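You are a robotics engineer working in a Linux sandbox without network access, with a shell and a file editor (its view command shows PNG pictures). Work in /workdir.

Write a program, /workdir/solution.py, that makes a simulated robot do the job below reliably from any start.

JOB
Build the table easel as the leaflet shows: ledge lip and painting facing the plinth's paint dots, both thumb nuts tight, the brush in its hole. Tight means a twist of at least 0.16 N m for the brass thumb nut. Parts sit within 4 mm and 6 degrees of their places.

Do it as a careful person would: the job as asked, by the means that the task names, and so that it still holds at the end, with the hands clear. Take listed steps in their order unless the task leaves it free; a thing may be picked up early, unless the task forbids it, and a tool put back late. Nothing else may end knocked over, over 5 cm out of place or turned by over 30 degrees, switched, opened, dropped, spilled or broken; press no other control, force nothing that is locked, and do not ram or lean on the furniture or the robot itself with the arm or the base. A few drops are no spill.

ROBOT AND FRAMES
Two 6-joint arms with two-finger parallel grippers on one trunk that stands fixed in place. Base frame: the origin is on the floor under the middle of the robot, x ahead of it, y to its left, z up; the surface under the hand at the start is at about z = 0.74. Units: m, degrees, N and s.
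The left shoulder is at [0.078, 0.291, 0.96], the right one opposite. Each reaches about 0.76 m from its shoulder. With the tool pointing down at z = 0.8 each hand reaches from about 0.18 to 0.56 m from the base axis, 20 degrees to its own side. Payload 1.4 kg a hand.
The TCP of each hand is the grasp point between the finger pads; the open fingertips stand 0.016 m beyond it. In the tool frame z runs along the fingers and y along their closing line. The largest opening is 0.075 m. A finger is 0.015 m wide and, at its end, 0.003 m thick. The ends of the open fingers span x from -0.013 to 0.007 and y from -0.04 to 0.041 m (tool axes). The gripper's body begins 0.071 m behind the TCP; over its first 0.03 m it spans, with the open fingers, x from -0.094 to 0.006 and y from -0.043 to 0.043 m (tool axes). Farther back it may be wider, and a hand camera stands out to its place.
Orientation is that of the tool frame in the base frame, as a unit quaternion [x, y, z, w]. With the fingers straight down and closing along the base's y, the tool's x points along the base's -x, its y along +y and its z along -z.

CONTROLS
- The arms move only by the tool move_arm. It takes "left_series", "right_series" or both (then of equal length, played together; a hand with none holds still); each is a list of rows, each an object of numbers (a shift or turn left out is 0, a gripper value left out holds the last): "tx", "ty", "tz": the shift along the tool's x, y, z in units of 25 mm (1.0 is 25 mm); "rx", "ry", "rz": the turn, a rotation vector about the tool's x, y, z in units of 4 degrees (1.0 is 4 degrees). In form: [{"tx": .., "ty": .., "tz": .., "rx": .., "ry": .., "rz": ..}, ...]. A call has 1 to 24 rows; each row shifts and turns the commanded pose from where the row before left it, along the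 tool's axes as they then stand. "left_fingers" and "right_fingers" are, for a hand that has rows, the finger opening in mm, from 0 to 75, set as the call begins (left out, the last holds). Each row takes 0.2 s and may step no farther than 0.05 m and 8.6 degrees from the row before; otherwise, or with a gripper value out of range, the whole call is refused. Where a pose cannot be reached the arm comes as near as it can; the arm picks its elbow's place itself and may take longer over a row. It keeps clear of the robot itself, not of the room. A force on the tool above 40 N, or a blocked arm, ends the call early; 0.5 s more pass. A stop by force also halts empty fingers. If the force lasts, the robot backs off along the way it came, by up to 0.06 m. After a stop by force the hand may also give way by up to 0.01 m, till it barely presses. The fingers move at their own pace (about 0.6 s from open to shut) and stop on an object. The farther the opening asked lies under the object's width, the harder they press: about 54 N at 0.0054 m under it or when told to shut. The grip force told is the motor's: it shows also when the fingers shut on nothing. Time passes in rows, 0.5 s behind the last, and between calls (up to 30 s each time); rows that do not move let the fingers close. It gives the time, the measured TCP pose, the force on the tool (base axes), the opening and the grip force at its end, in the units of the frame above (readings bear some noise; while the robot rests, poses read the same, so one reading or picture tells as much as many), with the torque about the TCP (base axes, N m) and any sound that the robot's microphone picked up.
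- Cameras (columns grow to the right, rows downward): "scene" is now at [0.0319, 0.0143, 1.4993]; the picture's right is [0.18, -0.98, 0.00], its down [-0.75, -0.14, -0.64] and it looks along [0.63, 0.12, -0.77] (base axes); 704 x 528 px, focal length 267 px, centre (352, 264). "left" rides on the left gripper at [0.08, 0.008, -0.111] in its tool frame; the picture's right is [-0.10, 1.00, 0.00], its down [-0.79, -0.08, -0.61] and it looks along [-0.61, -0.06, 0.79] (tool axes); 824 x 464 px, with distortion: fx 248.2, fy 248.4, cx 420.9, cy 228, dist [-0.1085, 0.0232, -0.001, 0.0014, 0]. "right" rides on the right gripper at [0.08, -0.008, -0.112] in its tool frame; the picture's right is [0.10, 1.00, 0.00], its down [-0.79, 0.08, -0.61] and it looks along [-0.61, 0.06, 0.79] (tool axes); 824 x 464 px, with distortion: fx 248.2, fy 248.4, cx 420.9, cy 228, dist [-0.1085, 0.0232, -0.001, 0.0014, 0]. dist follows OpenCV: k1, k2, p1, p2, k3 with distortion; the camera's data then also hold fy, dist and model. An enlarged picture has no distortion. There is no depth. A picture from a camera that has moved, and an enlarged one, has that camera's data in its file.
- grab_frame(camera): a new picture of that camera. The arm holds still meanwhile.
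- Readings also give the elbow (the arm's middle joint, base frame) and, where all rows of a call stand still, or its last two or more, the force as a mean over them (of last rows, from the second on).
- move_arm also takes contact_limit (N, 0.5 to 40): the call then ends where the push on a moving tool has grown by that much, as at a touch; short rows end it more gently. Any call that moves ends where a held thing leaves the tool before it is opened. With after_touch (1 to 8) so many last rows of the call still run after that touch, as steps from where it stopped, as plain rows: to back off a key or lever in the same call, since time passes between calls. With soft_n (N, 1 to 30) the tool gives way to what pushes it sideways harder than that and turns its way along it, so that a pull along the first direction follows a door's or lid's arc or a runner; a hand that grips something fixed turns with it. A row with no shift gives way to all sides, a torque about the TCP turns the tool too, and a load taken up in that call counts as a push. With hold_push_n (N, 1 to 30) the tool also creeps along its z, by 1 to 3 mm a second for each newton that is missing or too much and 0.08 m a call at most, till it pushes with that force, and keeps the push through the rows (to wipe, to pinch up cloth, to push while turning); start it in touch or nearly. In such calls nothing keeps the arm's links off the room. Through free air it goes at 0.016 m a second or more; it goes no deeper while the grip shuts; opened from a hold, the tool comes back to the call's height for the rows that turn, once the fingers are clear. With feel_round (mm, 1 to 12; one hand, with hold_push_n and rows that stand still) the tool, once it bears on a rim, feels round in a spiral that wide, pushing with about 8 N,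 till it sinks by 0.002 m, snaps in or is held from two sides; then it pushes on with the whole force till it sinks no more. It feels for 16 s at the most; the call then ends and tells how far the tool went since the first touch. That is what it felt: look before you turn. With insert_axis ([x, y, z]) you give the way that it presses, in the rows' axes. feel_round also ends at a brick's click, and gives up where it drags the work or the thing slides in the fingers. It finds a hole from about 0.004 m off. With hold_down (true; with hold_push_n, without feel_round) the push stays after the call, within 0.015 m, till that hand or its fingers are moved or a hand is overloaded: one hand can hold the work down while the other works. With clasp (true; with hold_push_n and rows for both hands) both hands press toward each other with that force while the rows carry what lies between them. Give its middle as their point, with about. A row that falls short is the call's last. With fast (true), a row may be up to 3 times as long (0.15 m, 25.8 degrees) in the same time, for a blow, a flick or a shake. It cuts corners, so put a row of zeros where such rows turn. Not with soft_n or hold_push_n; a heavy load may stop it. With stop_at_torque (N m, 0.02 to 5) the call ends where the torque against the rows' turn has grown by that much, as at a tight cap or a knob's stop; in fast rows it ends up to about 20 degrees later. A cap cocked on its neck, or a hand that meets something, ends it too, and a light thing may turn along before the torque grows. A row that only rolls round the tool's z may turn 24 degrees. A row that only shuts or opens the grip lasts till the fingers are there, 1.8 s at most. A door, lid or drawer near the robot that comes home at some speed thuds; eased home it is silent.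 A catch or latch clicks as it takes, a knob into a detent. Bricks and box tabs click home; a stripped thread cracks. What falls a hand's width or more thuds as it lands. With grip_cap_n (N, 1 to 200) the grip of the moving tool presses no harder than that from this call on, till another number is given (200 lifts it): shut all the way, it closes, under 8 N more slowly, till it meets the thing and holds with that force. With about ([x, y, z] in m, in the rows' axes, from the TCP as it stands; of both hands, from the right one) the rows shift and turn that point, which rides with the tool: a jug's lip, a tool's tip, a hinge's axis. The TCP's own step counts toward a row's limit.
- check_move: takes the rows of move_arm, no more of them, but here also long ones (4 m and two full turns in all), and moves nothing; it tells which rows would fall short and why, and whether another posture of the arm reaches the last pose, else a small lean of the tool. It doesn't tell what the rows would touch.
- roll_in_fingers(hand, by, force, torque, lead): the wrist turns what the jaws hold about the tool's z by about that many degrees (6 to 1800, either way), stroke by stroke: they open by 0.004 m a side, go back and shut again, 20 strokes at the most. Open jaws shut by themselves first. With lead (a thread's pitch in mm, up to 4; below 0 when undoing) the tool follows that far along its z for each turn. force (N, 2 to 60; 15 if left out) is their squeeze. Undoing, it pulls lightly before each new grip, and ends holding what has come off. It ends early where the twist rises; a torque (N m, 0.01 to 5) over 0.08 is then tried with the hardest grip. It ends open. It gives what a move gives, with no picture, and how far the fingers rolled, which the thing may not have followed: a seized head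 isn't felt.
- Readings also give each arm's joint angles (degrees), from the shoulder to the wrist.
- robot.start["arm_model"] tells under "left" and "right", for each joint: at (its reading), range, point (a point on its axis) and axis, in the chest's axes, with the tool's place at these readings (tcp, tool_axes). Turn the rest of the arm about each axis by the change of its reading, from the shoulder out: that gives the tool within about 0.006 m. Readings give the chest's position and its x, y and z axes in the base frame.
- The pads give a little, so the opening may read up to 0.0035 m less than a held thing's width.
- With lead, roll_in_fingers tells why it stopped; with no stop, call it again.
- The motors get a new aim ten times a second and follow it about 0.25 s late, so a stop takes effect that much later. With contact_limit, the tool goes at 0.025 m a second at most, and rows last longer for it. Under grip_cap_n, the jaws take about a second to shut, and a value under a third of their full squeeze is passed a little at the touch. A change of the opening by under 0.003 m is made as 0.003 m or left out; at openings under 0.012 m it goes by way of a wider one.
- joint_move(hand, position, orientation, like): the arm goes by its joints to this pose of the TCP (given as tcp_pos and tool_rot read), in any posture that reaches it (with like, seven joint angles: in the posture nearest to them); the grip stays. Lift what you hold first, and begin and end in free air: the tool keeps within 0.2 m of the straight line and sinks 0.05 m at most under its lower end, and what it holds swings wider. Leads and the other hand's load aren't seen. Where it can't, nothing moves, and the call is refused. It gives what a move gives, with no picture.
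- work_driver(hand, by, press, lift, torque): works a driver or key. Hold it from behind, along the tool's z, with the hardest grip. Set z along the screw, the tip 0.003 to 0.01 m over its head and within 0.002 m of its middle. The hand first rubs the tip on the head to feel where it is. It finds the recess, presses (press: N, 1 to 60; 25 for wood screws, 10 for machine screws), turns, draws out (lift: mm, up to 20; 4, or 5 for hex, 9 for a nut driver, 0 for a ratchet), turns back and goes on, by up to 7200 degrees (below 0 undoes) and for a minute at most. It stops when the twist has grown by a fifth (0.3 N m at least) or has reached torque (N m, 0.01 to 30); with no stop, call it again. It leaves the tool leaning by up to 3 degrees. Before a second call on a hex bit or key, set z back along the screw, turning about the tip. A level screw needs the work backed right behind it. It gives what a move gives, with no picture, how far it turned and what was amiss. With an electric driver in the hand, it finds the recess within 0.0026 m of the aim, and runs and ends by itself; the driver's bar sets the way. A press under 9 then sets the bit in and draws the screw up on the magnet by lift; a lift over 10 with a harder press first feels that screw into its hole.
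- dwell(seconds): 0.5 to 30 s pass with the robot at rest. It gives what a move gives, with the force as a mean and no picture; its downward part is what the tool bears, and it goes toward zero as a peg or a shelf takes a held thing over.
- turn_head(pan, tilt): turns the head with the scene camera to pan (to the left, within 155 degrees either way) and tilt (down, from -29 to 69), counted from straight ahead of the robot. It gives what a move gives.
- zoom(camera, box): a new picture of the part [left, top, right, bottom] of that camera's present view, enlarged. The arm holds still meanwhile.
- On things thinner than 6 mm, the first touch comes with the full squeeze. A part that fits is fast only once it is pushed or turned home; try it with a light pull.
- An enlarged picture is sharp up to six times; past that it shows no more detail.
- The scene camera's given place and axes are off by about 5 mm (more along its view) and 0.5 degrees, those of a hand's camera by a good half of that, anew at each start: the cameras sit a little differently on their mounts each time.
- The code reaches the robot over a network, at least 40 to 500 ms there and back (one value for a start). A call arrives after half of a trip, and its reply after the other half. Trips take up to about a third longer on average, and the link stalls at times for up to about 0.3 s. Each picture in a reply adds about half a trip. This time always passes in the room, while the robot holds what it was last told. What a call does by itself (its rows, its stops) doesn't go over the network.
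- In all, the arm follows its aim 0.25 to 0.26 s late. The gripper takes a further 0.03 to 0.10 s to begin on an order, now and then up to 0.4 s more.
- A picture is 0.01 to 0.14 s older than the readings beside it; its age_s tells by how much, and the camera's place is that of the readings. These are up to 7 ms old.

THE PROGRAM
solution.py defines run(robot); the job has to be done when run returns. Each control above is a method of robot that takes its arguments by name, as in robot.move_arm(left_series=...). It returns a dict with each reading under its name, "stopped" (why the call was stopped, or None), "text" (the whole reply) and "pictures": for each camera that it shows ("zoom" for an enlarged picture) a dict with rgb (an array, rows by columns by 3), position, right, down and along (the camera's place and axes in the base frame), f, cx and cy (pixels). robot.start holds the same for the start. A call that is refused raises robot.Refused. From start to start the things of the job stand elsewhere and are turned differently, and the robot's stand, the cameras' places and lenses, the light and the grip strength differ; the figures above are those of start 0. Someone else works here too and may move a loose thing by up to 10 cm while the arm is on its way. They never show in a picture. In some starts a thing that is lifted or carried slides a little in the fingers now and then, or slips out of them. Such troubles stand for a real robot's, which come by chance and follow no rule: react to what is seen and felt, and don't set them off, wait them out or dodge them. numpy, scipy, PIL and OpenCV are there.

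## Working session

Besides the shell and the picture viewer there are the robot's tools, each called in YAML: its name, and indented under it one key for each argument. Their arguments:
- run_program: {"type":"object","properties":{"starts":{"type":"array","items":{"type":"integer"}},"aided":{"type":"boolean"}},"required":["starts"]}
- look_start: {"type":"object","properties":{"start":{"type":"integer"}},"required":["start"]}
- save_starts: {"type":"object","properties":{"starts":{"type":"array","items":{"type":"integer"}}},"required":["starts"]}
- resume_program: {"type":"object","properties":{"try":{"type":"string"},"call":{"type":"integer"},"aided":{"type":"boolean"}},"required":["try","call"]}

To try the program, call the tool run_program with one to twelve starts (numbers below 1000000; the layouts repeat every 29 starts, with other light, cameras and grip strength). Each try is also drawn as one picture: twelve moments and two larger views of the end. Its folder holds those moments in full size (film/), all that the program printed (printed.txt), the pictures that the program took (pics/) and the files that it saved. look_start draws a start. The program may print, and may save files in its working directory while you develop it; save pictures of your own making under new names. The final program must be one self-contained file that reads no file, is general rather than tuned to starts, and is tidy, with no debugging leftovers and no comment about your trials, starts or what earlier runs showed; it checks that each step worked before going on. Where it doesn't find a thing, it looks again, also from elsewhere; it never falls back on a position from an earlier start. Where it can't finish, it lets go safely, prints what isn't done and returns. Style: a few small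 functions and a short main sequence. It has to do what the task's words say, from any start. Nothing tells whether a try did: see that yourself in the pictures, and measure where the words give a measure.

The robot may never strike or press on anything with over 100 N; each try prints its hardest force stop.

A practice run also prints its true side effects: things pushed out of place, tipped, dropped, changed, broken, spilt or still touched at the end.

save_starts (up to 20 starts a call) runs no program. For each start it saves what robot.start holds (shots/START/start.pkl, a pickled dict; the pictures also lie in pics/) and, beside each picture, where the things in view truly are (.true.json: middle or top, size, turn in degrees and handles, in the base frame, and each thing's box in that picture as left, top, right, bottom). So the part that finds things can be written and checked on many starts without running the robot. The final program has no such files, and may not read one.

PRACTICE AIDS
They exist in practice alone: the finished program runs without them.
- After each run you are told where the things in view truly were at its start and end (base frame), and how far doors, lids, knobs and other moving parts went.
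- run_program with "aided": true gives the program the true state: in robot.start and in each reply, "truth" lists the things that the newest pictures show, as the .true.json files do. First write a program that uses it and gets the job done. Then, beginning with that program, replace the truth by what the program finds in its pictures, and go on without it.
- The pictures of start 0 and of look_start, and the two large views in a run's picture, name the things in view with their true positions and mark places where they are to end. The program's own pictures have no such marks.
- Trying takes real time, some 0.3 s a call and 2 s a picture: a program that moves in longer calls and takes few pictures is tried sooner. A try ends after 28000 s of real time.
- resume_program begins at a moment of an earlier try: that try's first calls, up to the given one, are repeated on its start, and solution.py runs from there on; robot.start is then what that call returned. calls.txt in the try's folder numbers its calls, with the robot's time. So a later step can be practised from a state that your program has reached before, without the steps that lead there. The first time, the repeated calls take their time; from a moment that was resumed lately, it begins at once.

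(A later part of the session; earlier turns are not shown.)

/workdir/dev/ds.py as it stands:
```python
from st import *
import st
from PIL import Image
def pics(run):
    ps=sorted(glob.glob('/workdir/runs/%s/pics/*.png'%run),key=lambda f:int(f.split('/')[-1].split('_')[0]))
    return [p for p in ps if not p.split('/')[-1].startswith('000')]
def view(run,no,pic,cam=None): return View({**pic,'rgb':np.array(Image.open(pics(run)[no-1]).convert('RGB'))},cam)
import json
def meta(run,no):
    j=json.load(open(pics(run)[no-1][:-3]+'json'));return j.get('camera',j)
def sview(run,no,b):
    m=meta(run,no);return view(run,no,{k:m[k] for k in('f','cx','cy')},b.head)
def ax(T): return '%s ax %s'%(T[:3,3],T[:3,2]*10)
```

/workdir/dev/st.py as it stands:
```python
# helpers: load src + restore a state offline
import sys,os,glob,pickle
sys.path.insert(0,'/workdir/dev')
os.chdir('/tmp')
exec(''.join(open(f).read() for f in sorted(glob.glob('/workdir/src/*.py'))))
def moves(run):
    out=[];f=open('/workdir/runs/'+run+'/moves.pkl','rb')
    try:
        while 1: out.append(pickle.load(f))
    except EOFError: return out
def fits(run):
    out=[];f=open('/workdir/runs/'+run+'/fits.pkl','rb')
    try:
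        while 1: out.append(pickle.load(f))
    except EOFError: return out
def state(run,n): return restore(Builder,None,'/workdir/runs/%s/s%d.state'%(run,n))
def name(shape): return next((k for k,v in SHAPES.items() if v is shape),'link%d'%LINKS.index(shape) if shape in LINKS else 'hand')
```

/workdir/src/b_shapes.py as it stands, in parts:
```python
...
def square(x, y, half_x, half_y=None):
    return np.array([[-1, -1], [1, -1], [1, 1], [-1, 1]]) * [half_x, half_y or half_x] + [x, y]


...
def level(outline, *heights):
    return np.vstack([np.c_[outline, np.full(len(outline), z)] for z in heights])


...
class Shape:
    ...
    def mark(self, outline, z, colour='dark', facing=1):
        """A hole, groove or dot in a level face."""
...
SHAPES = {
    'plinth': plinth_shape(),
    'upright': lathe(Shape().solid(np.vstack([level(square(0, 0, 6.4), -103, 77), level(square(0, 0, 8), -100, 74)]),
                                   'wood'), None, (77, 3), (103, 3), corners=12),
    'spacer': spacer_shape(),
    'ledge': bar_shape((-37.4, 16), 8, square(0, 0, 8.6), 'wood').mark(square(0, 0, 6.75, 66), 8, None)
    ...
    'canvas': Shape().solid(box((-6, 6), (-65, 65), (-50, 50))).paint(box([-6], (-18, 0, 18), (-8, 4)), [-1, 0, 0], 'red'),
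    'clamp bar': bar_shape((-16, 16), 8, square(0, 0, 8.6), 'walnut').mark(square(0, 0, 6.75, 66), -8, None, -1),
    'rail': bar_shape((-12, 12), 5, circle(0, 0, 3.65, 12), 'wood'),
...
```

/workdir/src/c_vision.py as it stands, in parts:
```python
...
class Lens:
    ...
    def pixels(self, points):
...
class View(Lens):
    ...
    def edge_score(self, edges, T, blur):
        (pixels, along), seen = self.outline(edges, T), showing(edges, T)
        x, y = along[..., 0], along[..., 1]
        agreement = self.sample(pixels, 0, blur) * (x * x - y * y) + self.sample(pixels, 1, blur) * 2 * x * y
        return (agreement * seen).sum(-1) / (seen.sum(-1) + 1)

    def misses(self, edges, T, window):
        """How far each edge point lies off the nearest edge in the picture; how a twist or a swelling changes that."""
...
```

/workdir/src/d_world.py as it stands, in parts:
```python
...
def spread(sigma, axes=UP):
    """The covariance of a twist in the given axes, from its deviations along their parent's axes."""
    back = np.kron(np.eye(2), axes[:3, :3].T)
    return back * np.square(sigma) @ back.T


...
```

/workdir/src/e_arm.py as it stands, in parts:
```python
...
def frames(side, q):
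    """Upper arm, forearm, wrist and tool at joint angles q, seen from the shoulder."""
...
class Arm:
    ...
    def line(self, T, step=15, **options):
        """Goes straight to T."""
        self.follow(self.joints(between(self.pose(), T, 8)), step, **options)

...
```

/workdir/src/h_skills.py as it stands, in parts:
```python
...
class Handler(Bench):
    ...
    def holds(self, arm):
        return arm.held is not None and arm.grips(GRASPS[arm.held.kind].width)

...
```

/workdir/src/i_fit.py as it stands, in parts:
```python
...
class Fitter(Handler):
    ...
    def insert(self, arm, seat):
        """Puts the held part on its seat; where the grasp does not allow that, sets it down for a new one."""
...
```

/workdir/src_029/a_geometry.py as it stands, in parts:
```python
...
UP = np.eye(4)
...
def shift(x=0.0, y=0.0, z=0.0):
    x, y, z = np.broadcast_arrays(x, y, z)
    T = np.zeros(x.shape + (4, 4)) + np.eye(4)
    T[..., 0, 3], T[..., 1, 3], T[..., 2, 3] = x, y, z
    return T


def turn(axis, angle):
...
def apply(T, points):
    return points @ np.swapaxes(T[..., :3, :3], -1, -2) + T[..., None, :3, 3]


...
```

```bash
cd /workdir/dev; export OMP_NUM_THREADS=1 OPENBLAS_NUM_THREADS=1; cat > f1.py <<'E'
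from ds import *
kind=sys.argv[1]
FL={'nut':shift(z=2)@turn('x',180),'clamp bar':turn('x',180),'ledge':turn('x',180)}[kind]
class Cam:
    def __init__(s,T): s.T=T
    def pose(s): return s.T
for run in sorted(r for r in os.listdir('/workdir/runs') if r[:3] in sys.argv[2].split(',')):
    seen=set();line=''
    for no,k,cam,out,pic,q,held,C,T in fits(run):
        if k!=kind or cam=='scene' or no in seen or T[2,3]>815 : continue
        seen.add(no)
        v=view(run,no,pic,Cam(C));th=type('T',(),{'shape':SHAPES[kind]})
        r=[]
        for tw in (UP,FL):
            P=inv(C)@T@tw
            r.append(max(st._sg(v,th,P,spread([3,3,3,5,5,3]),[])[0] for _ in range(3)))
        line+=' | v%d%s %.2f %.2f%s'%(no,'h' if held else '',*r,' F' if r[1]>r[0] else '')
    print(run,line,flush=True)
E
python3 f1.py nut 043 & python3 f1.py "clamp bar" 043 > /tmp/o2; wait; cat /tmp/o2
```

```text
043_start145  | v45 0.80 0.47 | v46 0.83 0.48 | v47h 0.77 0.50 | v256 0.68 0.49 | v257 0.68 0.46 | v258h 0.72 0.51 | v275 0.56 0.78 F | v276 0.62 0.65 F | v277 0.56 0.78 F | v278 0.61 0.75 F | v279h 0.57 0.74 F
043_start146  | v220 0.79 0.57 | v221 0.71 0.57 | v222h 0.67 0.59 | v237 0.83 0.38 | v238 0.80 0.48 | v239h 0.88 0.58 | v243 0.65 0.41 | v244 0.67 0.48 | v245h 0.68 0.49
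043_start148  | v289 0.88 0.38 | v290 0.81 0.42 | v291h 0.86 0.42 | v295 0.58 0.71 F | v296 0.58 0.76 F | v297h 0.53 0.73 F | v324 0.73 0.82 F | v325 0.75 0.83 F | v326h 0.62 0.81 F | v380 0.71 0.41 | v381 0.73 0.43 | v384 0.80 0.42 | v385 0.57 0.44 | v386h 0.63 0.46 | v405 0.06 0.03
043_start149  | v267 0.74 0.64 | v268 0.72 0.65 | v269h 0.74 0.64 | v273 0.83 0.39 | v274 0.91 0.47 | v275h 0.88 0.49 | v290 0.76 0.63 | v291 0.77 0.61 | v292h 0.74 0.58
043_start150 
043_start154  | v197 0.84 0.44 | v198 0.70 0.53 | v201 0.33 0.32 | v204 0.59 0.38 | v205 0.60 0.42 | v206h 0.63 0.47 | v210 0.79 0.38 | v211 0.87 0.48 | v212h 0.82 0.55 | v231 0.45 0.34 | v232 0.79 0.49 | v233 0.66 0.48 | v234h 0.67 0.57
043_start155  | v233 0.54 0.40 | v234 0.57 0.40 | v235h 0.58 0.46 | v263 0.49 0.41 | v264 0.80 0.38 | v265 0.87 0.44 | v266h 0.80 0.44 | v277 0.83 0.59 | v282 0.80 0.65 | v285 0.84 0.49 | v290 0.74 0.56
043_start156 
043_start157  | v203 0.82 0.64 | v204 0.76 0.62 | v205h 0.67 0.55 | v246 0.68 0.45 | v247 0.76 0.51 | v248h 0.79 0.59 | v265 0.62 0.60 | v266 0.77 0.65 | v267 0.73 0.66 | v268h 0.78 0.68
043_start159  | v44 0.82 0.54 | v45 0.78 0.48 | v46h 0.70 0.43 | v222 0.72 0.58 | v223 0.76 0.55 | v224h 0.76 0.55 | v238 0.62 0.68 F | v243 0.70 0.78 F | v244 0.68 0.85 F | v245h 0.63 0.75 F | v274 0.05 0.06 F
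043_start160  | v226 0.75 0.60 | v227 0.83 0.60 | v228 0.85 0.58 | v229h 0.74 0.43 | v233 0.82 0.45 | v234 0.77 0.51 | v235h 0.72 0.48 | v256 0.49 0.73 F | v257 0.58 0.87 F | v258h 0.55 0.81 F | v297 0.44 0.32
043_start161  | v227 0.83 0.44 | v228 0.90 0.42 | v229h 0.86 0.50 | v234 0.69 0.61 | v235 0.64 0.59 | v236 0.57 0.77 F | v237 0.66 0.76 F | v238h 0.58 0.64 F | v278 0.09 0.04
043_start145  | v205 0.89 0.65 | v206 0.80 0.64 | v207h 0.78 0.58
043_start146  | v171 0.81 0.67 | v172 0.80 0.65 | v173h 0.79 0.63
043_start148  | v175 0.81 0.66 | v176 0.81 0.66 | v177h 0.80 0.67 | v181 0.84 0.72 | v182 0.85 0.70 | v183h 0.79 0.65 | v194 0.88 0.77 | v195 0.81 0.78 | v196h 0.82 0.72 | v233h 0.88 0.70 | v234 0.70 0.63 | v235 0.75 0.64 | v236h 0.77 0.67
043_start149  | v163 0.78 0.65 | v164 0.81 0.66 | v165h 0.77 0.70
043_start150  | v133 0.80 0.64 | v134 0.82 0.66 | v135h 0.85 0.68 | v139 0.59 0.73 F | v140 0.85 0.76 | v145 0.87 0.80 | v146 0.80 0.75 | v147h 0.90 0.72 | v190h 0.79 0.71 | v191 0.72 0.64 | v192 0.70 0.73 F | v193h 0.71 0.62 | v230h 0.74 0.66 | v231 0.73 0.69 | v232 0.72 0.72 F | v233h 0.71 0.64 | v270h 0.71 0.60 | v271 0.68 0.58 | v272 0.70 0.62 | v273h 0.80 0.71 | v310h 0.71 0.63 | v311 0.72 0.60 | v312 0.72 0.66 | v313h 0.71 0.68 | v350h 0.70 0.69
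043_start154  | v154 0.76 0.63 | v155 0.79 0.63 | v156h 0.75 0.65
043_start155  | v182 0.77 0.61 | v183 0.77 0.64 | v184h 0.74 0.65 | v190 0.73 0.59 | v191 0.77 0.61 | v192h 0.81 0.57
043_start156 
043_start157  | v154 0.78 0.62 | v155 0.77 0.61 | v156h 0.74 0.61
043_start159  | v172 0.81 0.66 | v173 0.78 0.65 | v174h 0.70 0.61
043_start160  | v162 0.82 0.65 | v163 0.77 0.62 | v164h 0.73 0.62
043_start161  | v175 0.91 0.66 | v176 0.80 0.63 | v177h 0.89 0.64
```

```bash
cd /workdir/dev; cat m.py; python3 - <<'E'
import cv2,glob,numpy as np
def pics(run):
    ps=sorted(glob.glob('/workdir/runs/%s/pics/*.png'%run),key=lambda f:int(f.split('/')[-1].split('_')[0]))
    return [p for p in ps if not p.split('/')[-1].startswith('000')]
L=[('043_start148',176),('043_start148',182),('043_start148',183),('043_start148',195),('043_start150',134),('043_start150',146),('043_start150',147),('043_start150',271)]
ims=[cv2.resize(cv2.imread(pics(r)[n-1]),(700,394)) for r,n in L]
cv2.imwrite('/tmp/m.png',np.vstack([np.hstack(ims[i:i+2]) for i in range(0,8,2)]))
E
```

```text
# usage: m.py run cols scale items...   item: N (overlay), fN (film frame), pNAME
from util import *
run=glob.glob('/workdir/runs/'+sys.argv[1]+'*')[0] if '_' not in sys.argv[1] else '/workdir/runs/'+sys.argv[1];ims=[]
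for a in sys.argv[4:]:
    f=sorted(glob.glob(run+'/film/*'))[int(a[1:])] if a[0]=='f' else glob.glob(run+'/pics/'+a[1:]+'*.png')[0] if a[0]=='p' else run+'/v%03d.jpg'%int(a) if a.isdigit() else run+'/'+a
    ims.append(Image.open(f).convert('RGB'))
mont(ims,int(sys.argv[2]),scale=float(sys.argv[3]))
```

View /tmp/m.png

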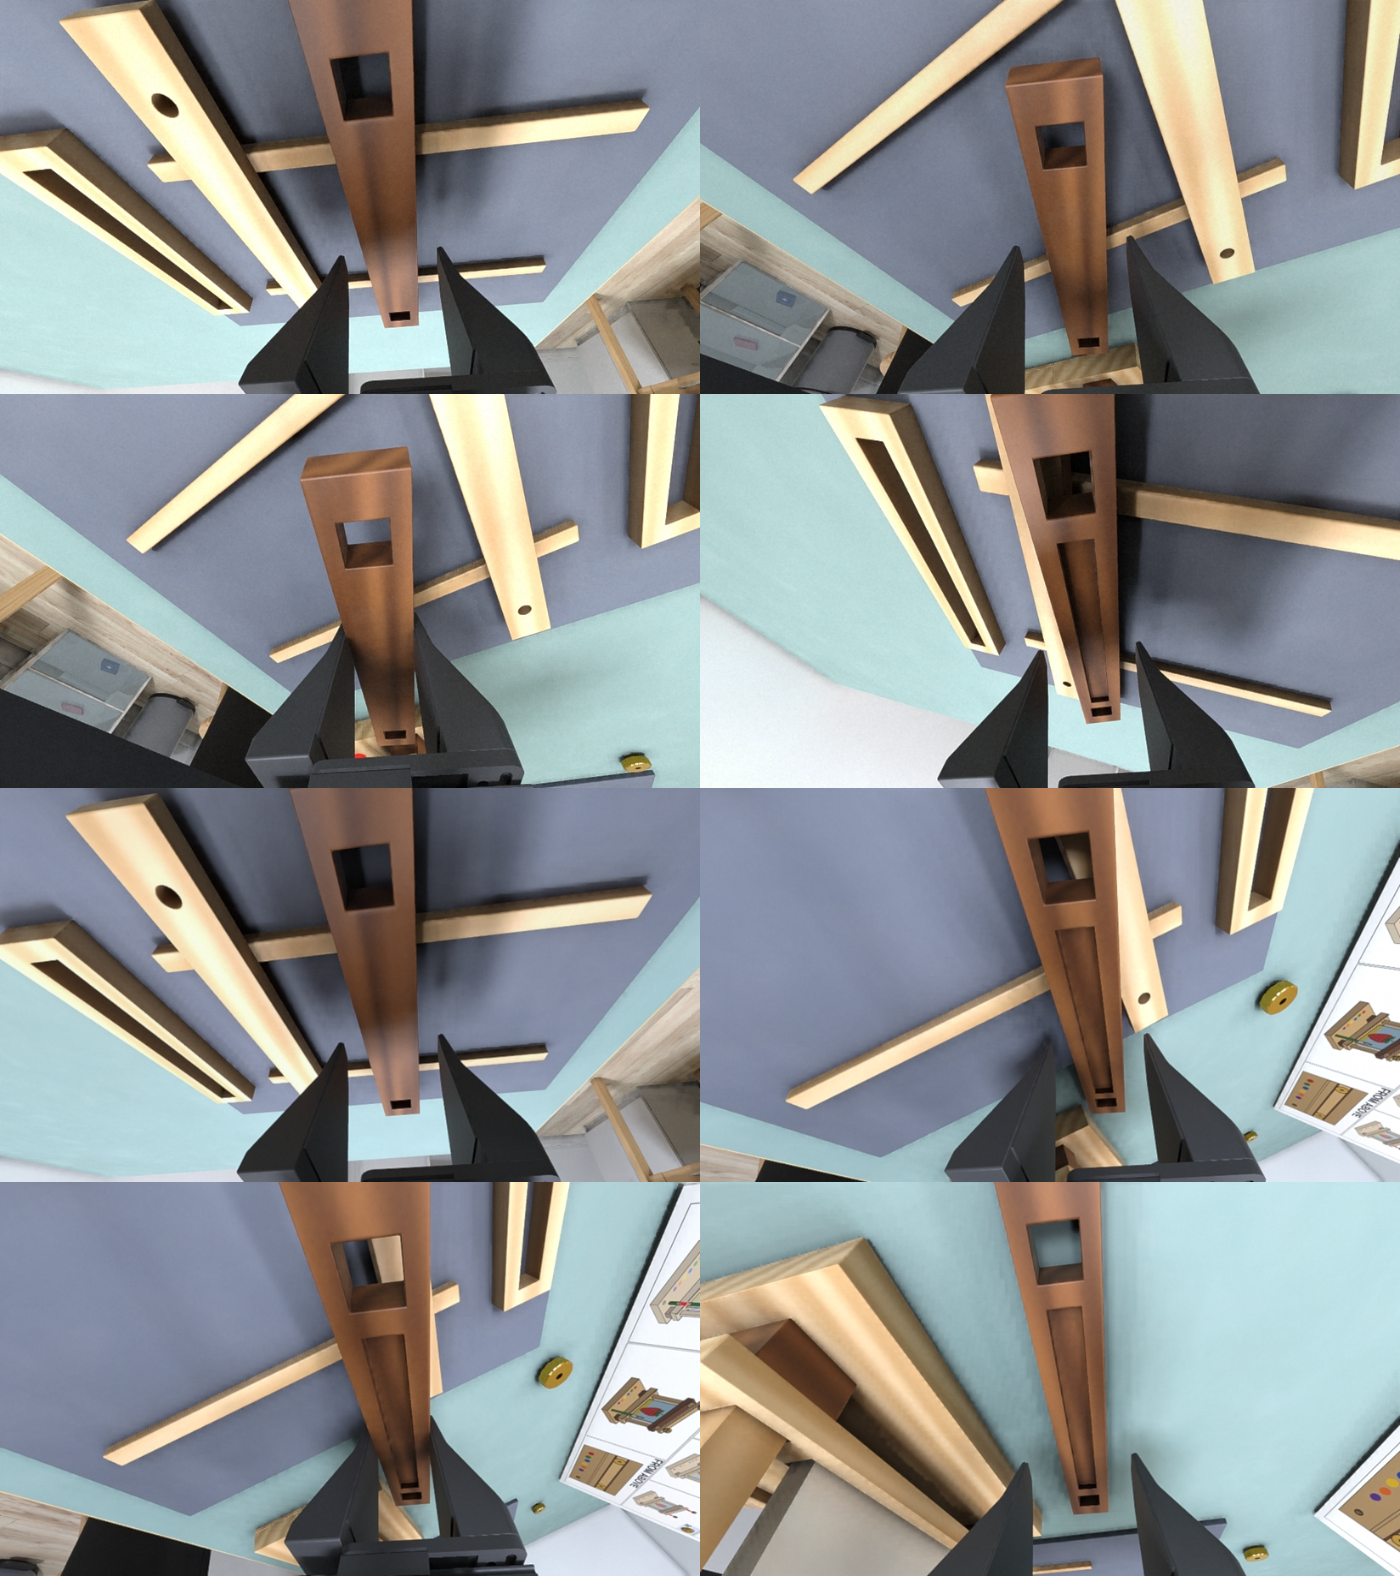

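```bash
cd /workdir/dev; export OMP_NUM_THREADS=1 OPENBLAS_NUM_THREADS=1; cat > f2.py <<'E'
from ds import *
class Cam:
    def __init__(s,T): s.T=T
    def pose(s): return s.T
ims=[]
for run,n in [('043_start148',195),('043_start150',146),('043_start150',147),('043_start150',271)]:
    no,k,cam,out,pic,q,held,C,T=[f for f in fits(run) if f[0]==n and f[1]=='clamp bar'][-1]
    v=view(run,no,pic,Cam(C));P=out[1]
    H=cv2.getPerspectiveTransform(np.float32(v.pixels(apply(P,level(square(0,0,20,110),8)))) if 0 else np.float32(square(0,0,1)),np.float32(square(0,0,1)))
    xs,ys=np.meshgrid(np.arange(-110,110,.2),np.arange(-20,20,.2))
    px=v.pixels(apply(P,np.stack([ys,xs,0*xs+8],-1)))
    im=cv2.remap(v.im,np.float32(px),None,cv2.INTER_CUBIC)
    for y in(-66,66): cv2.line(im,(int((y+110)*5),0),(int((y+110)*5),40),(0,255,0))
    for x in(-6.75,6.75): cv2.line(im,(0,int((x+20)*5)),(60,int((x+20)*5)),(0,255,0));cv2.line(im,(1040,int((x+20)*5)),(1100,int((x+20)*5)),(0,255,0))
    ims.append(im)
cv2.imwrite('/tmp/m.png',np.vstack(ims)[...,::-1])
E
python3 f2.py
```

```text
(no output)
```

View /tmp/m.png

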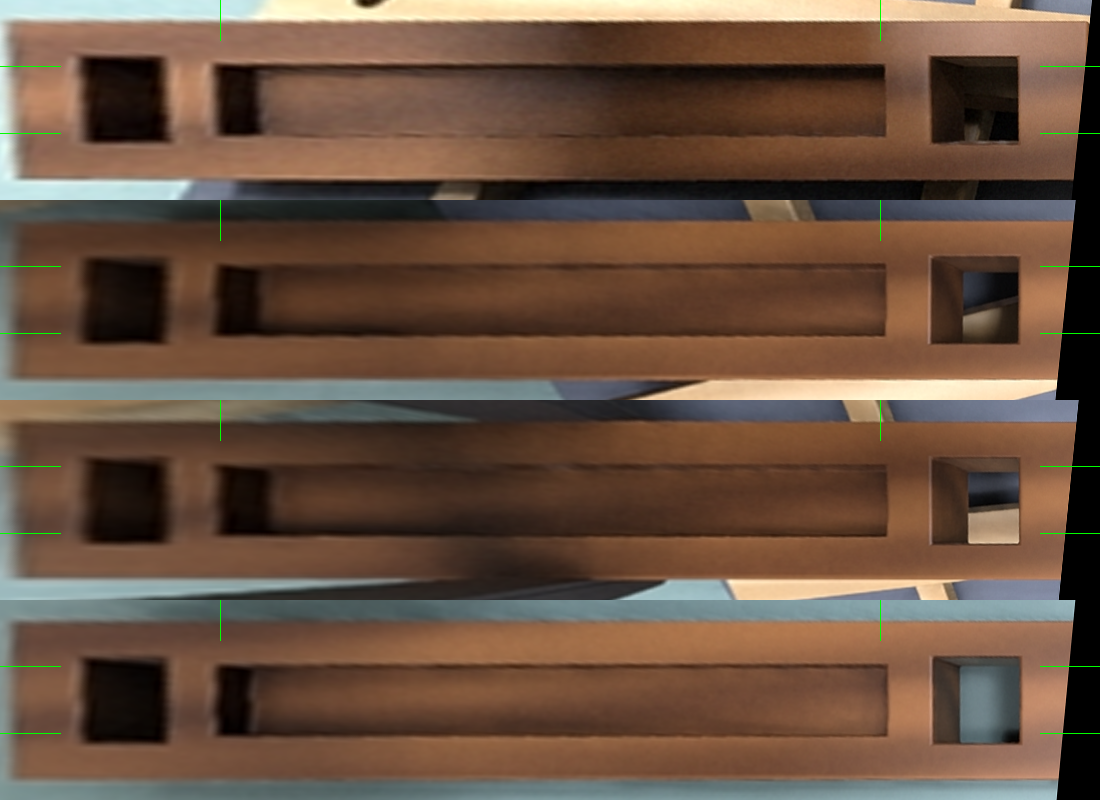

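```bash
cd /workdir/dev; export OMP_NUM_THREADS=1 OPENBLAS_NUM_THREADS=1; python3 - <<'E'
import sys; sys.path.insert(0,'/workdir/dev'); from ed import *
sub('b_shapes.py',"'walnut').mark(square(0, 0, 6.75, 66), -8, None, -1)","'walnut').mark(square(0, 0, 7.1, 67), -8, None, -1)")
E
cat > f3.py <<'E'
from ds import *
kind='clamp bar'
class Cam:
    def __init__(s,T): s.T=T
    def pose(s): return s.T
sh=SHAPES[kind];g=sh.edges[sh.edges[:,4,0]==sh.features].copy();g[:,0,2]*=-1;g[:,2:4,2]*=-1
for run in sorted(r for r in os.listdir('/workdir/runs') if r[:3] in sys.argv[1].split(',')):
    seen=set();line=''
    for no,k,cam,out,pic,q,held,C,T in fits(run):
        if k!=kind or cam=='scene' or no in seen or T[2,3]>815 or out[0]<.5: continue
        seen.add(no)
        v=view(run,no,pic,Cam(C));P=out[1]
        e=g[v.holds(v.pixels(apply(P,g[:,0])))]
        m=v.misses(e,P,2)[0]
        line+=' | v%d%s %.2f %.2f'%(no,'h' if held else '',(abs(m)<1.5).mean(),v.edge_score(e,P,0))
    print(run,line,flush=True)
E
python3 f3.py 043 & python3 f3.py 042,041 > /tmp/o2; wait; cat /tmp/o2
```

```text
043_start145  | v205 0.13 0.02 | v206 0.18 0.01 | v207h 0.12 -0.02
043_start146  | v171 0.16 0.03 | v172 0.11 0.02 | v173h 0.07 -0.02
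043_start148  | v175 0.19 0.03 | v176 0.20 0.01 | v177h 0.20 -0.02 | v181 0.36 0.08 | v182 0.23 0.02 | v183h 0.20 0.01 | v194 1.00 0.81 | v195 1.00 0.73 | v196h 0.97 0.67 | v233h 0.97 0.76 | v234 0.98 0.83 | v235 0.95 0.84 | v236h 0.95 0.78
043_start149  | v163 0.20 0.03 | v164 0.21 0.03 | v165h 0.26 -0.01
043_start150  | v133 0.14 0.03 | v134 0.08 0.01 | v135h 0.08 -0.03 | v139 0.62 0.47 | v140 0.76 0.62 | v145 1.00 0.83 | v146 1.00 0.82 | v147h 0.96 0.68 | v190h 1.00 0.78 | v191 0.99 0.79 | v192 0.96 0.73 | v193h 0.97 0.61 | v230h 0.99 0.69 | v231 0.98 0.71 | v232 1.00 0.71 | v233h 0.97 0.65 | v270h 0.98 0.67 | v271 0.96 0.83 | v272 0.97 0.84 | v273h 0.97 0.78 | v310h 1.00 0.74 | v311 0.97 0.77 | v312 0.96 0.82 | v313h 0.96 0.75 | v350h 0.95 0.80
043_start154  | v154 0.11 0.02 | v155 0.06 0.01 | v156h 0.04 -0.02
043_start155  | v182 0.10 0.02 | v183 0.13 0.01 | v184h 0.07 -0.02 | v190 0.14 0.02 | v191 0.05 -0.01 | v192h 0.06 -0.03
043_start156 
043_start157  | v154 0.16 0.02 | v155 0.10 0.00 | v156h 0.06 -0.03
043_start159  | v172 0.21 0.04 | v173 0.21 0.02 | v174h 0.18 -0.03
043_start160  | v162 0.16 0.03 | v163 0.08 0.01 | v164h 0.07 -0.02
043_start161  | v175 0.08 0.03 | v176 0.05 0.01 | v177h 0.01 -0.03
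042_start118  | v146 0.19 0.03 | v147 0.19 0.00 | v148h 0.18 -0.04
042_start122  | v134 0.25 0.04 | v135 0.09 0.02 | v136h 0.03 -0.03
042_start123  | v151 0.23 0.02 | v152 0.27 0.01 | v153h 0.15 -0.03
042_start124  | v163 0.18 0.04 | v164 0.06 0.02 | v165h 0.05 -0.04
042_start42  | v142 0.11 0.03 | v143 0.17 0.02 | v144h 0.03 -0.03
042_start47  | v146 0.09 0.02 | v147 0.05 0.02 | v150 0.07 0.02 | v151 0.10 0.02 | v152h 0.05 -0.02
042_start48  | v140 0.22 0.01 | v141 0.19 0.00 | v142h 0.23 -0.01
042_start49  | v150 0.20 0.02 | v151 0.18 0.02 | v152h 0.11 0.02
042_start50  | v151 0.14 0.02 | v152 0.06 0.01 | v153h 0.02 -0.02
042_start55  | v242 0.23 0.02 | v243 0.22 0.00 | v244h 0.17 -0.02
042_start57  | v157 0.07 0.02 | v158 0.09 0.01 | v159h 0.09 -0.02
042_start84  | v168 0.17 0.03 | v169 0.10 0.01 | v170h 0.05 -0.02
```

```bash
cd /workdir/dev; export OMP_NUM_THREADS=1 OPENBLAS_NUM_THREADS=1; sed -i "s/'clamp bar':turn('x',180)/'clamp bar':shift(z=.4)@turn('x',180)/; s/'ledge':turn('x',180)/'ledge':shift(z=.4)@turn('x',180)/; s/or T\[2,3\]>815 :/or T[2,3]>815 or (len(sys.argv)>3 and not held):/" f1.py; python3 f1.py "clamp bar" 043,042 h & python3 f1.py ledge 043,042 h > /tmp/o2; wait; cat /tmp/o2; python3 f1.py nut 042,041 h
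```

```text
042_start118  | v148h 0.79 0.64
042_start122  | v136h 0.75 0.62
042_start123  | v153h 0.75 0.59
042_start124  | v165h 0.69 0.58
042_start42  | v144h 0.74 0.52
042_start47  | v152h 0.78 0.61
042_start48  | v142h 0.78 0.64
042_start49  | v152h 0.62 0.54
042_start50  | v153h 0.93 0.65
042_start55  | v244h 0.79 0.63
042_start57  | v159h 0.78 0.61
042_start84  | v170h 0.75 0.61
043_start145  | v207h 0.78 0.57
043_start146  | v173h 0.80 0.63
043_start148  | v177h 0.80 0.66 | v183h 0.79 0.65 | v196h 0.82 0.81 | v233h 0.86 0.91 F | v236h 0.77 0.80 F
043_start149  | v165h 0.81 0.70
043_start150  | v135h 0.85 0.68 | v147h 0.85 0.81 | v190h 0.79 0.82 F | v193h 0.71 0.74 F | v230h 0.74 0.74 F | v233h 0.69 0.71 F | v270h 0.70 0.71 F | v273h 0.81 0.82 F | v310h 0.75 0.80 F | v313h 0.71 0.84 F | v350h 0.70 0.80 F
043_start154  | v156h 0.74 0.62
043_start155  | v184h 0.74 0.64 | v192h 0.80 0.56
043_start156 
043_start157  | v156h 0.74 0.60
043_start159  | v174h 0.77 0.59
043_start160  | v164h 0.71 0.61
043_start161  | v177h 0.89 0.63
042_start118  | v112h 0.59 0.50
042_start122  | v100h 0.61 0.60
042_start123  | v112h 0.75 0.79 F
042_start124  | v111h 0.80 0.71
042_start42  | v102h 0.65 0.57
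042_start47  | v110h 0.52 0.49 | v112h 0.55 0.55 | v115h 0.74 0.62
042_start48  | v104h 0.63 0.54 | v106h 0.65 0.59 | v109h 0.72 0.59
042_start49  | v113h 0.64 0.56
042_start50  | v114h 0.80 0.66
042_start55  | v204h 0.73 0.64
042_start57  | v113h 0.79 0.70
042_start84  | v127h 0.71 0.68
043_start145  | v166h 0.54 0.54 F
043_start146  | v129h 0.83 0.67 | v135h 0.67 0.67 F
043_start148  | v133h 0.70 0.57
043_start149  | v121h 0.61 0.48
043_start150  | v100h 0.83 0.71
043_start154  | v118h 0.56 0.54
043_start155  | v147h 0.74 0.67
043_start156 
043_start157  | v111h 0.71 0.67 | v120h 0.61 0.57
043_start159  | v139h 0.74 0.60
043_start160  | v124h 0.70 0.58
043_start161  | v142h 0.68 0.69 F
042_start118  | v191h 0.84 0.51 | v215h 0.83 0.58
042_start122  | v191h 0.91 0.52 | v214h 0.72 0.61
042_start123  | v210h 0.85 0.45 | v233h 0.74 0.56
042_start124  | v209h 0.84 0.58 | v236h 0.82 0.55
042_start42  | v184h 0.85 0.47 | v204h 0.87 0.59
042_start47  | v188h 0.76 0.62 | v210h 0.71 0.49
042_start48  | v195h 0.86 0.49 | v225h 0.88 0.57
042_start49  | v192h 0.68 0.51 | v207h 0.92 0.52
042_start50  | v46h 0.74 0.38 | v47h 0.81 0.50 | v193h 0.76 0.54 | v215h 0.70 0.51
042_start55  | v287h 0.62 0.45 | v313h 0.75 0.43
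042_start57  | v205h 0.78 0.49 | v226h 0.70 0.45
042_start84  | v206h 0.81 0.40 | v228h 0.73 0.43
```

```bash
cd /workdir/dev; export OMP_NUM_THREADS=1 OPENBLAS_NUM_THREADS=1; cat > f4.py <<'E'
from ds import *
kind=sys.argv[1]
FL={'nut':shift(z=2)@turn('x',180),'clamp bar':shift(z=.4)@turn('x',180)}[kind]
class Cam:
    def __init__(s,T): s.T=T
    def pose(s): return s.T
sh=SHAPES[kind]
e=sh.edges[(sh.edges[:,0,2]<sh.low[2]+.1)&(sh.edges[:,4,0]==(2 if kind=='nut' else sh.features))]
for run in sorted(r for r in os.listdir('/workdir/runs') if r[:3] in sys.argv[2].split(',')):
    seen=set();line=''
    for no,k,cam,out,pic,q,held,C,T in fits(run):
        if k!=kind or cam=='scene' or no in seen or T[2,3]>815 or not held: continue
        seen.add(no)
        v=view(run,no,pic,Cam(C));th=type('T',(),{'shape':SHAPES[kind]})
        r=[max((st._sg(v,th,inv(C)@T@tw,spread([3,3,3,5,5,3]),[]) for _ in range(2)),key=lambda s:s[0]) for tw in(UP,FL)]
        line+=' | v%d %.2f %.2f  %.2f'%(no,r[0][0],r[1][0],v.edge_score(e,r[1][1],0))
    print(run,line,flush=True)
E
python3 f4.py nut 043,042 & python3 f4.py "clamp bar" 043 > /tmp/o2; wait; cat /tmp/o2
```

```text
042_start118  | v191 0.84 0.52  0.42 | v215 0.81 0.56  0.60
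042_start122  | v191 0.89 0.52  0.01 | v214 0.69 0.60  0.00
042_start123  | v210 0.84 0.44  0.28 | v233 0.74 0.54  0.85
042_start124  | v209 0.83 0.55  0.00 | v236 0.83 0.49  0.44
042_start42  | v184 0.85 0.48  -0.01 | v204 0.85 0.58  0.37
042_start47  | v188 0.69 0.63  -0.08 | v210 0.70 0.49  -0.01
042_start48  | v195 0.86 0.49  0.36 | v225 0.88 0.58  0.06
042_start49  | v192 0.71 0.50  -0.01 | v207 0.92 0.51  -0.01
042_start50  | v46 0.73 0.38  0.13 | v47 0.82 0.50  0.04 | v193 0.79 0.54  0.14 | v215 0.74 0.52  0.01
042_start55  | v287 0.64 0.47  0.06 | v313 0.74 0.42  0.00
042_start57  | v205 0.77 0.48  -0.07 | v226 0.70 0.46  0.01
042_start84  | v206 0.79 0.40  0.10 | v228 0.73 0.41  0.79
043_start145  | v47 0.78 0.49  0.09 | v258 0.71 0.50  0.02 | v279 0.59 0.65  0.43
043_start146  | v222 0.64 0.58  0.04 | v239 0.89 0.56  0.14 | v245 0.68 0.50  0.02
043_start148  | v291 0.84 0.41  0.23 | v297 0.53 0.73  0.66 | v326 0.63 0.81  0.63 | v386 0.65 0.46  0.01
043_start149  | v269 0.73 0.63  -0.14 | v275 0.88 0.48  -0.01 | v292 0.71 0.57  0.09
043_start150 
043_start154  | v206 0.62 0.47  -0.01 | v212 0.82 0.55  0.26 | v234 0.63 0.58  -0.15
043_start155  | v235 0.58 0.45  0.03 | v266 0.81 0.52  0.19
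043_start156 
043_start157  | v205 0.64 0.54  0.07 | v248 0.70 0.59  0.01 | v268 0.77 0.68  0.36
043_start159  | v46 0.69 0.42  0.05 | v224 0.75 0.53  0.06 | v245 0.64 0.75  0.45
043_start160  | v229 0.73 0.42  0.02 | v235 0.72 0.44  0.45 | v258 0.57 0.80  0.67
043_start161  | v229 0.87 0.45  0.13 | v238 0.57 0.62  0.23
043_start145  | v207 0.78 0.58  -0.03
043_start146  | v173 0.80 0.63  -0.02
043_start148  | v177 0.80 0.65  -0.02 | v183 0.79 0.65  0.02 | v196 0.81 0.81  0.64 | v233 0.88 0.91  0.77 | v236 0.73 0.80  0.78
043_start149  | v165 0.81 0.70  -0.01
043_start150  | v135 0.83 0.68  -0.03 | v147 0.83 0.81  0.72 | v190 0.79 0.82  0.76 | v193 0.71 0.74  0.61 | v230 0.74 0.74  0.70 | v233 0.71 0.71  0.64 | v270 0.70 0.71  0.65 | v273 0.80 0.84  0.76 | v310 0.75 0.80  0.75 | v313 0.71 0.82  0.80 | v350 0.70 0.80  0.82
043_start154  | v156 0.74 0.62  -0.02
043_start155  | v184 0.74 0.64  -0.02 | v192 0.80 0.56  -0.03
043_start156 
043_start157  | v156 0.74 0.60  -0.03
043_start159  | v174 0.70 0.59  -0.04
043_start160  | v164 0.71 0.58  -0.02
043_start161  | v177 0.88 0.64  -0.03
```

```bash
cd /workdir/dev; export OMP_NUM_THREADS=1 OPENBLAS_NUM_THREADS=1; cat > t9.py <<'E'
from st import *
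L=[]
for run in sorted(r for r in os.listdir('/workdir/runs') if r[:3] in ('042','043','041')):
    for m in moves(run):
        if 'travel' in m['by'] and not m['stop']:
            s=1 if m['arm']=='right' else -1
            l=(frames(s,m['path'][-1].astype(float))[-1]-frames(s,m['q'])[-1])[:3,3]
            L.append((norm(l),run,m['call'],l,m['droop'][:3],m['ft']))
n=np.array([l[0] for l in L]);print(len(n),np.percentile(n,[50,90,99,99.9]))
for l in sorted(L,key=lambda l:-l[0])[:16]: print(*l[1:])
print(np.abs([l[4] for l in L]).max(0), np.percentile(np.abs([l[4] for l in L]),99,axis=0))
E
python3 t9.py
cat > f5.py <<'E'
from ds import *
class Cam:
    def __init__(s,T): s.T=T
    def pose(s): return s.T
ims=[]
for run,n in [('042_start118',111),('042_start124',110),('043_start146',128),('043_start150',99)]:
    no,k,cam,out,pic,q,held,C,T=[f for f in fits(run) if f[0]==n and f[1]=='ledge'][-1]
    v=view(run,no,pic,Cam(C));P=out[1]
    xs,ys=np.meshgrid(np.arange(-115,115,.2),np.arange(-42,22,.2))
    px=v.pixels(apply(P,np.stack([ys,xs,0*xs+8],-1)))
    im=cv2.remap(v.im,np.float32(px),None,cv2.INTER_CUBIC)
    for y in(-108,-66,66,108): cv2.line(im,(int((y+115)*5),150),(int((y+115)*5),190),(0,255,0))
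    for x in(-37.4,-32.6,-6.75,6.75,16):
      for a in (0,300,800,1100): cv2.line(im,(a,int((x+42)*5)),(a+40,int((x+42)*5)),(0,255,0))
    ims.append(im)
cv2.imwrite('/tmp/m.png',np.vstack(ims)[...,::-1])
E
python3 f5.py
```

```text
2339 [2.6 5.3 9.6 30.5]
042_start124 309 [-51.2 25.5 -1.4] [0.0 0.0 0.0] [1.1, -2.4, -0.3]
043_start159 270 [-34.9 13.3 -10.0] [-5.8 3.7 -3.3] [-1.9, 0.7, 7.0]
043_start159 252 [-30.3 17.1 -13.2] [0.8 -0.4 1.4] [-2.9, -0.5, 5.8]
042_start84 627 [11.8 5.2 11.7] [-3.9 -0.4 -5.8] [-1.1, -0.2, 0.1]
042_start118 590 [12.1 -2.9 12.1] [-9.5 16.3 -14.8] [-3.5, -1.1, 0.6]
043_start159 257 [13.7 -6.8 1.4] [-11.3 6.4 -3.9] [0.3, 0.2, 1.2]
042_start118 623 [7.1 -1.5 -11.5] [-7.9 9.8 2.1] [0.4, 0.5, 0.7]
042_start55 732 [-4.8 -5.1 -11.5] [4.1 2.2 -0.2] [-4.7, 0.9, 0.8]
043_start150 285 [-1.5 -5.5 -12.1] [0.2 -0.5 5.1] [-2.0, -0.9, -0.1]
043_start160 331 [-2.0 -1.0 -12.4] [0.4 -1.1 6.7] [4.3, -0.6, 1.4]
042_start123 412 [-4.7 -2.2 -11.1] [-1.4 0.9 3.3] [2.0, -0.2, 1.3]
043_start149 616 [-0.8 5.4 -10.2] [11.9 -2.6 -0.9] [2.1, -1.5, 1.6]
042_start124 830 [-6.6 -3.4 -8.1] [-0.7 2.5 2.6] [0.5, 1.3, 1.1]
042_start50 333 [-3.0 -4.1 -9.6] [-1.3 -2.1 5.5] [-3.7, -0.4, -1.6]
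042_start123 650 [6.2 0.8 8.6] [0.9 0.8 -0.9] [2.3, 2.1, -0.2]
042_start84 441 [-1.6 -4.4 -9.4] [0.5 0.2 1.1] [-4.2, -0.3, 0.4]
[13.3 16.3 14.8] [7.5 7.8 8.3]
```

View /tmp/m.png

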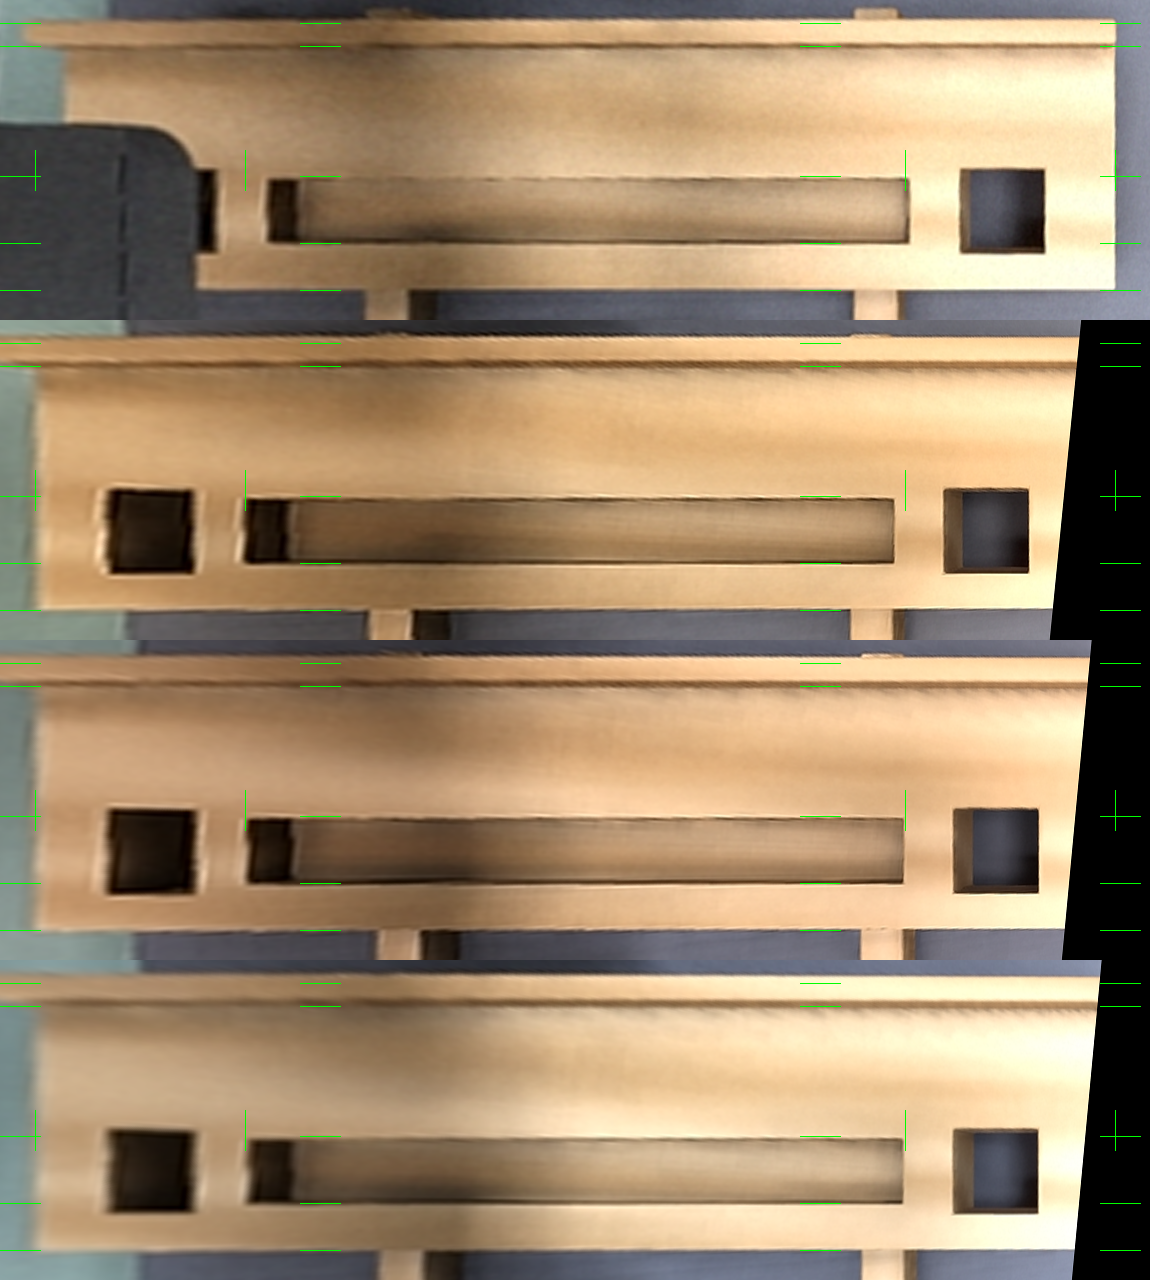

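```bash
cd /workdir; grep -n "^\[30[5-9] \|^\[31[0-3] " runs/042_start124/log.txt | cut -c1-260; grep -n "^\[2[4-7][0-9] " runs/043_start159/log.txt | cut -c1-200 | grep -v " obs \|settle" | head -30
```

```text
301:[305 539s]   obs plinth scene v131 OK 0.89 [0.0 0.2 -0.3 -0.0 0.0 -0.0] -> [350.3 -5.1 766.0]
302:[308 550s]   obs canvas left v132 OK 0.65 [0.4 0.9 -3.2 0.2 -0.1 -0.2] -> [373.0 -4.7 870.3]
303:[309 555s]    REPLY move_arm None {'right hand out of reach, approached as far as the arm can': "row 20 (row 20: the arm would meet the robot's body; short by 0.021 m and 6.0 degrees)"} [('right', [95.3, 11.2, 0.0, 101.8, 72.2, 147.5, 15.9], [1.1, -2.4, -0
304:[309 555s] TROUBLE the right arm is out of reach, approached as far as the arm can ['travel', 'follow', '_t', 'trace', 'send', 'call']
305:[311 562s]   watch right True [202.9 -242.8 1053.4]
213:[240 422s]   press [119.1 0.0 0.0] {} -> [-0.4 -0.0 118.7] [0.0 -0.2 0.0] [0.6, -0.3, 2.1]
214:[241 424s]   press [103.7 0.0 0.0] {} -> [0.2 0.4 102.3] [-0.0 -0.2 0.1] [0.6, -1.2, 0.1]
215:[242 426s]   press [87.3 0.0 0.0] {} -> [0.4 -0.1 86.0] [-0.1 -0.1 -0.0] [0.2, 0.6, 0.6]
216:[243 429s]   press [71.0 0.0 0.0] {} -> [0.4 -0.3 69.1] [0.1 -0.2 -0.1] [-0.4, -0.2, 0.8]
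220:[249 434s]   inspect spacer 3 [0.6 0.0 -0.6] [0.0 -0.2 -0.3]
221:[249 434s] SEATED spacer [25.6 -85.0 11.4] [-0.6 -0.0 -0.6 0.0 -0.2 -0.3]
222:[249 434s] STEP 7 fit ['spacer', 2] cpu 50
223:[249 434s]   choose spacer [242.1 175.3 751.5] 85.0 5.0 left tilt 14 skew 0
224:[252 446s]    REPLY move_arm None {'the left forearm leant on something, up to 17 N': ''} [('left', [27.4, 21.7, 0.0, 118.3, 45.3, 85.3, 17.5], [-2.9, -0.5, 5.8])]
226:[254 449s]    REPLY move_arm None {'the left forearm leant on something, up to 28 N': ''} [('left', [27.1, 21.1, 0.0, 121.6, 41.0, 84.7, 17.2], [-10.5, 3.3, 18.7])]
228:[255 449s]   search spacer left v109 0.78 [235.8 178.0 750.2 1.5 8.5 78.6]
229:[255 449s]   choose spacer [235.8 178.0 750.2] 85.0 5.1 left tilt 14 skew 0
230:[256 452s]    REPLY move_arm None {'the left forearm leant on something, up to 30 N': ''} [('left', [27.1, 21.1, 0.0, 121.6, 41.0, 84.6, 17.3], [-11.5, 4.0, 15.9])]
231:[257 456s]    REPLY move_arm None {'left hand out of reach, approached as far as the arm can': "row 16 (row 16: the arm would meet the robot's body; short by 0.003 m and 3.0 degrees)", 'the left f
235:[264 466s] TROUBLE the spacer was not gripped ['attempt', 'fit', 'pick', 'pick']
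236:[266 468s]   search spacer left v112 1.00 [232.1 176.6 755.1 72.5 64.4 63.1]
237:[267 468s]   search spacer left v113 0.84 [232.2 176.4 755.3 73.3 64.1 63.3]
238:[267 468s]   choose spacer [232.2 176.4 755.3] 85.0 3.6 left tilt 74 skew 0
239:[270 479s]    REPLY move_arm None {'the left forearm leant on something, up to 16 N': ''} [('left', [24.6, 18.9, 0.0, 123.1, 40.6, 83.6, 23.3], [-1.9, 0.7, 7.0])]
241:[272 482s]    REPLY move_arm None {'the left forearm leant on something, up to 15 N': ''} [('left', [24.4, 25.4, 0.0, 131.2, 38.5, 83.4, 23.8], [0.4, 1.6, 0.8])]
243:[274 485s]    REPLY move_arm None {'the left forearm leant on something, up to 5 N': ''} [('left', [24.9, 29.0, 0.0, 132.7, 33.7, 83.9, 23.0], [-0.4, 2.3, 1.3])]
248:[278 491s] PICKED spacer left w 29.0 [0.0 1.2 -20.7]
```

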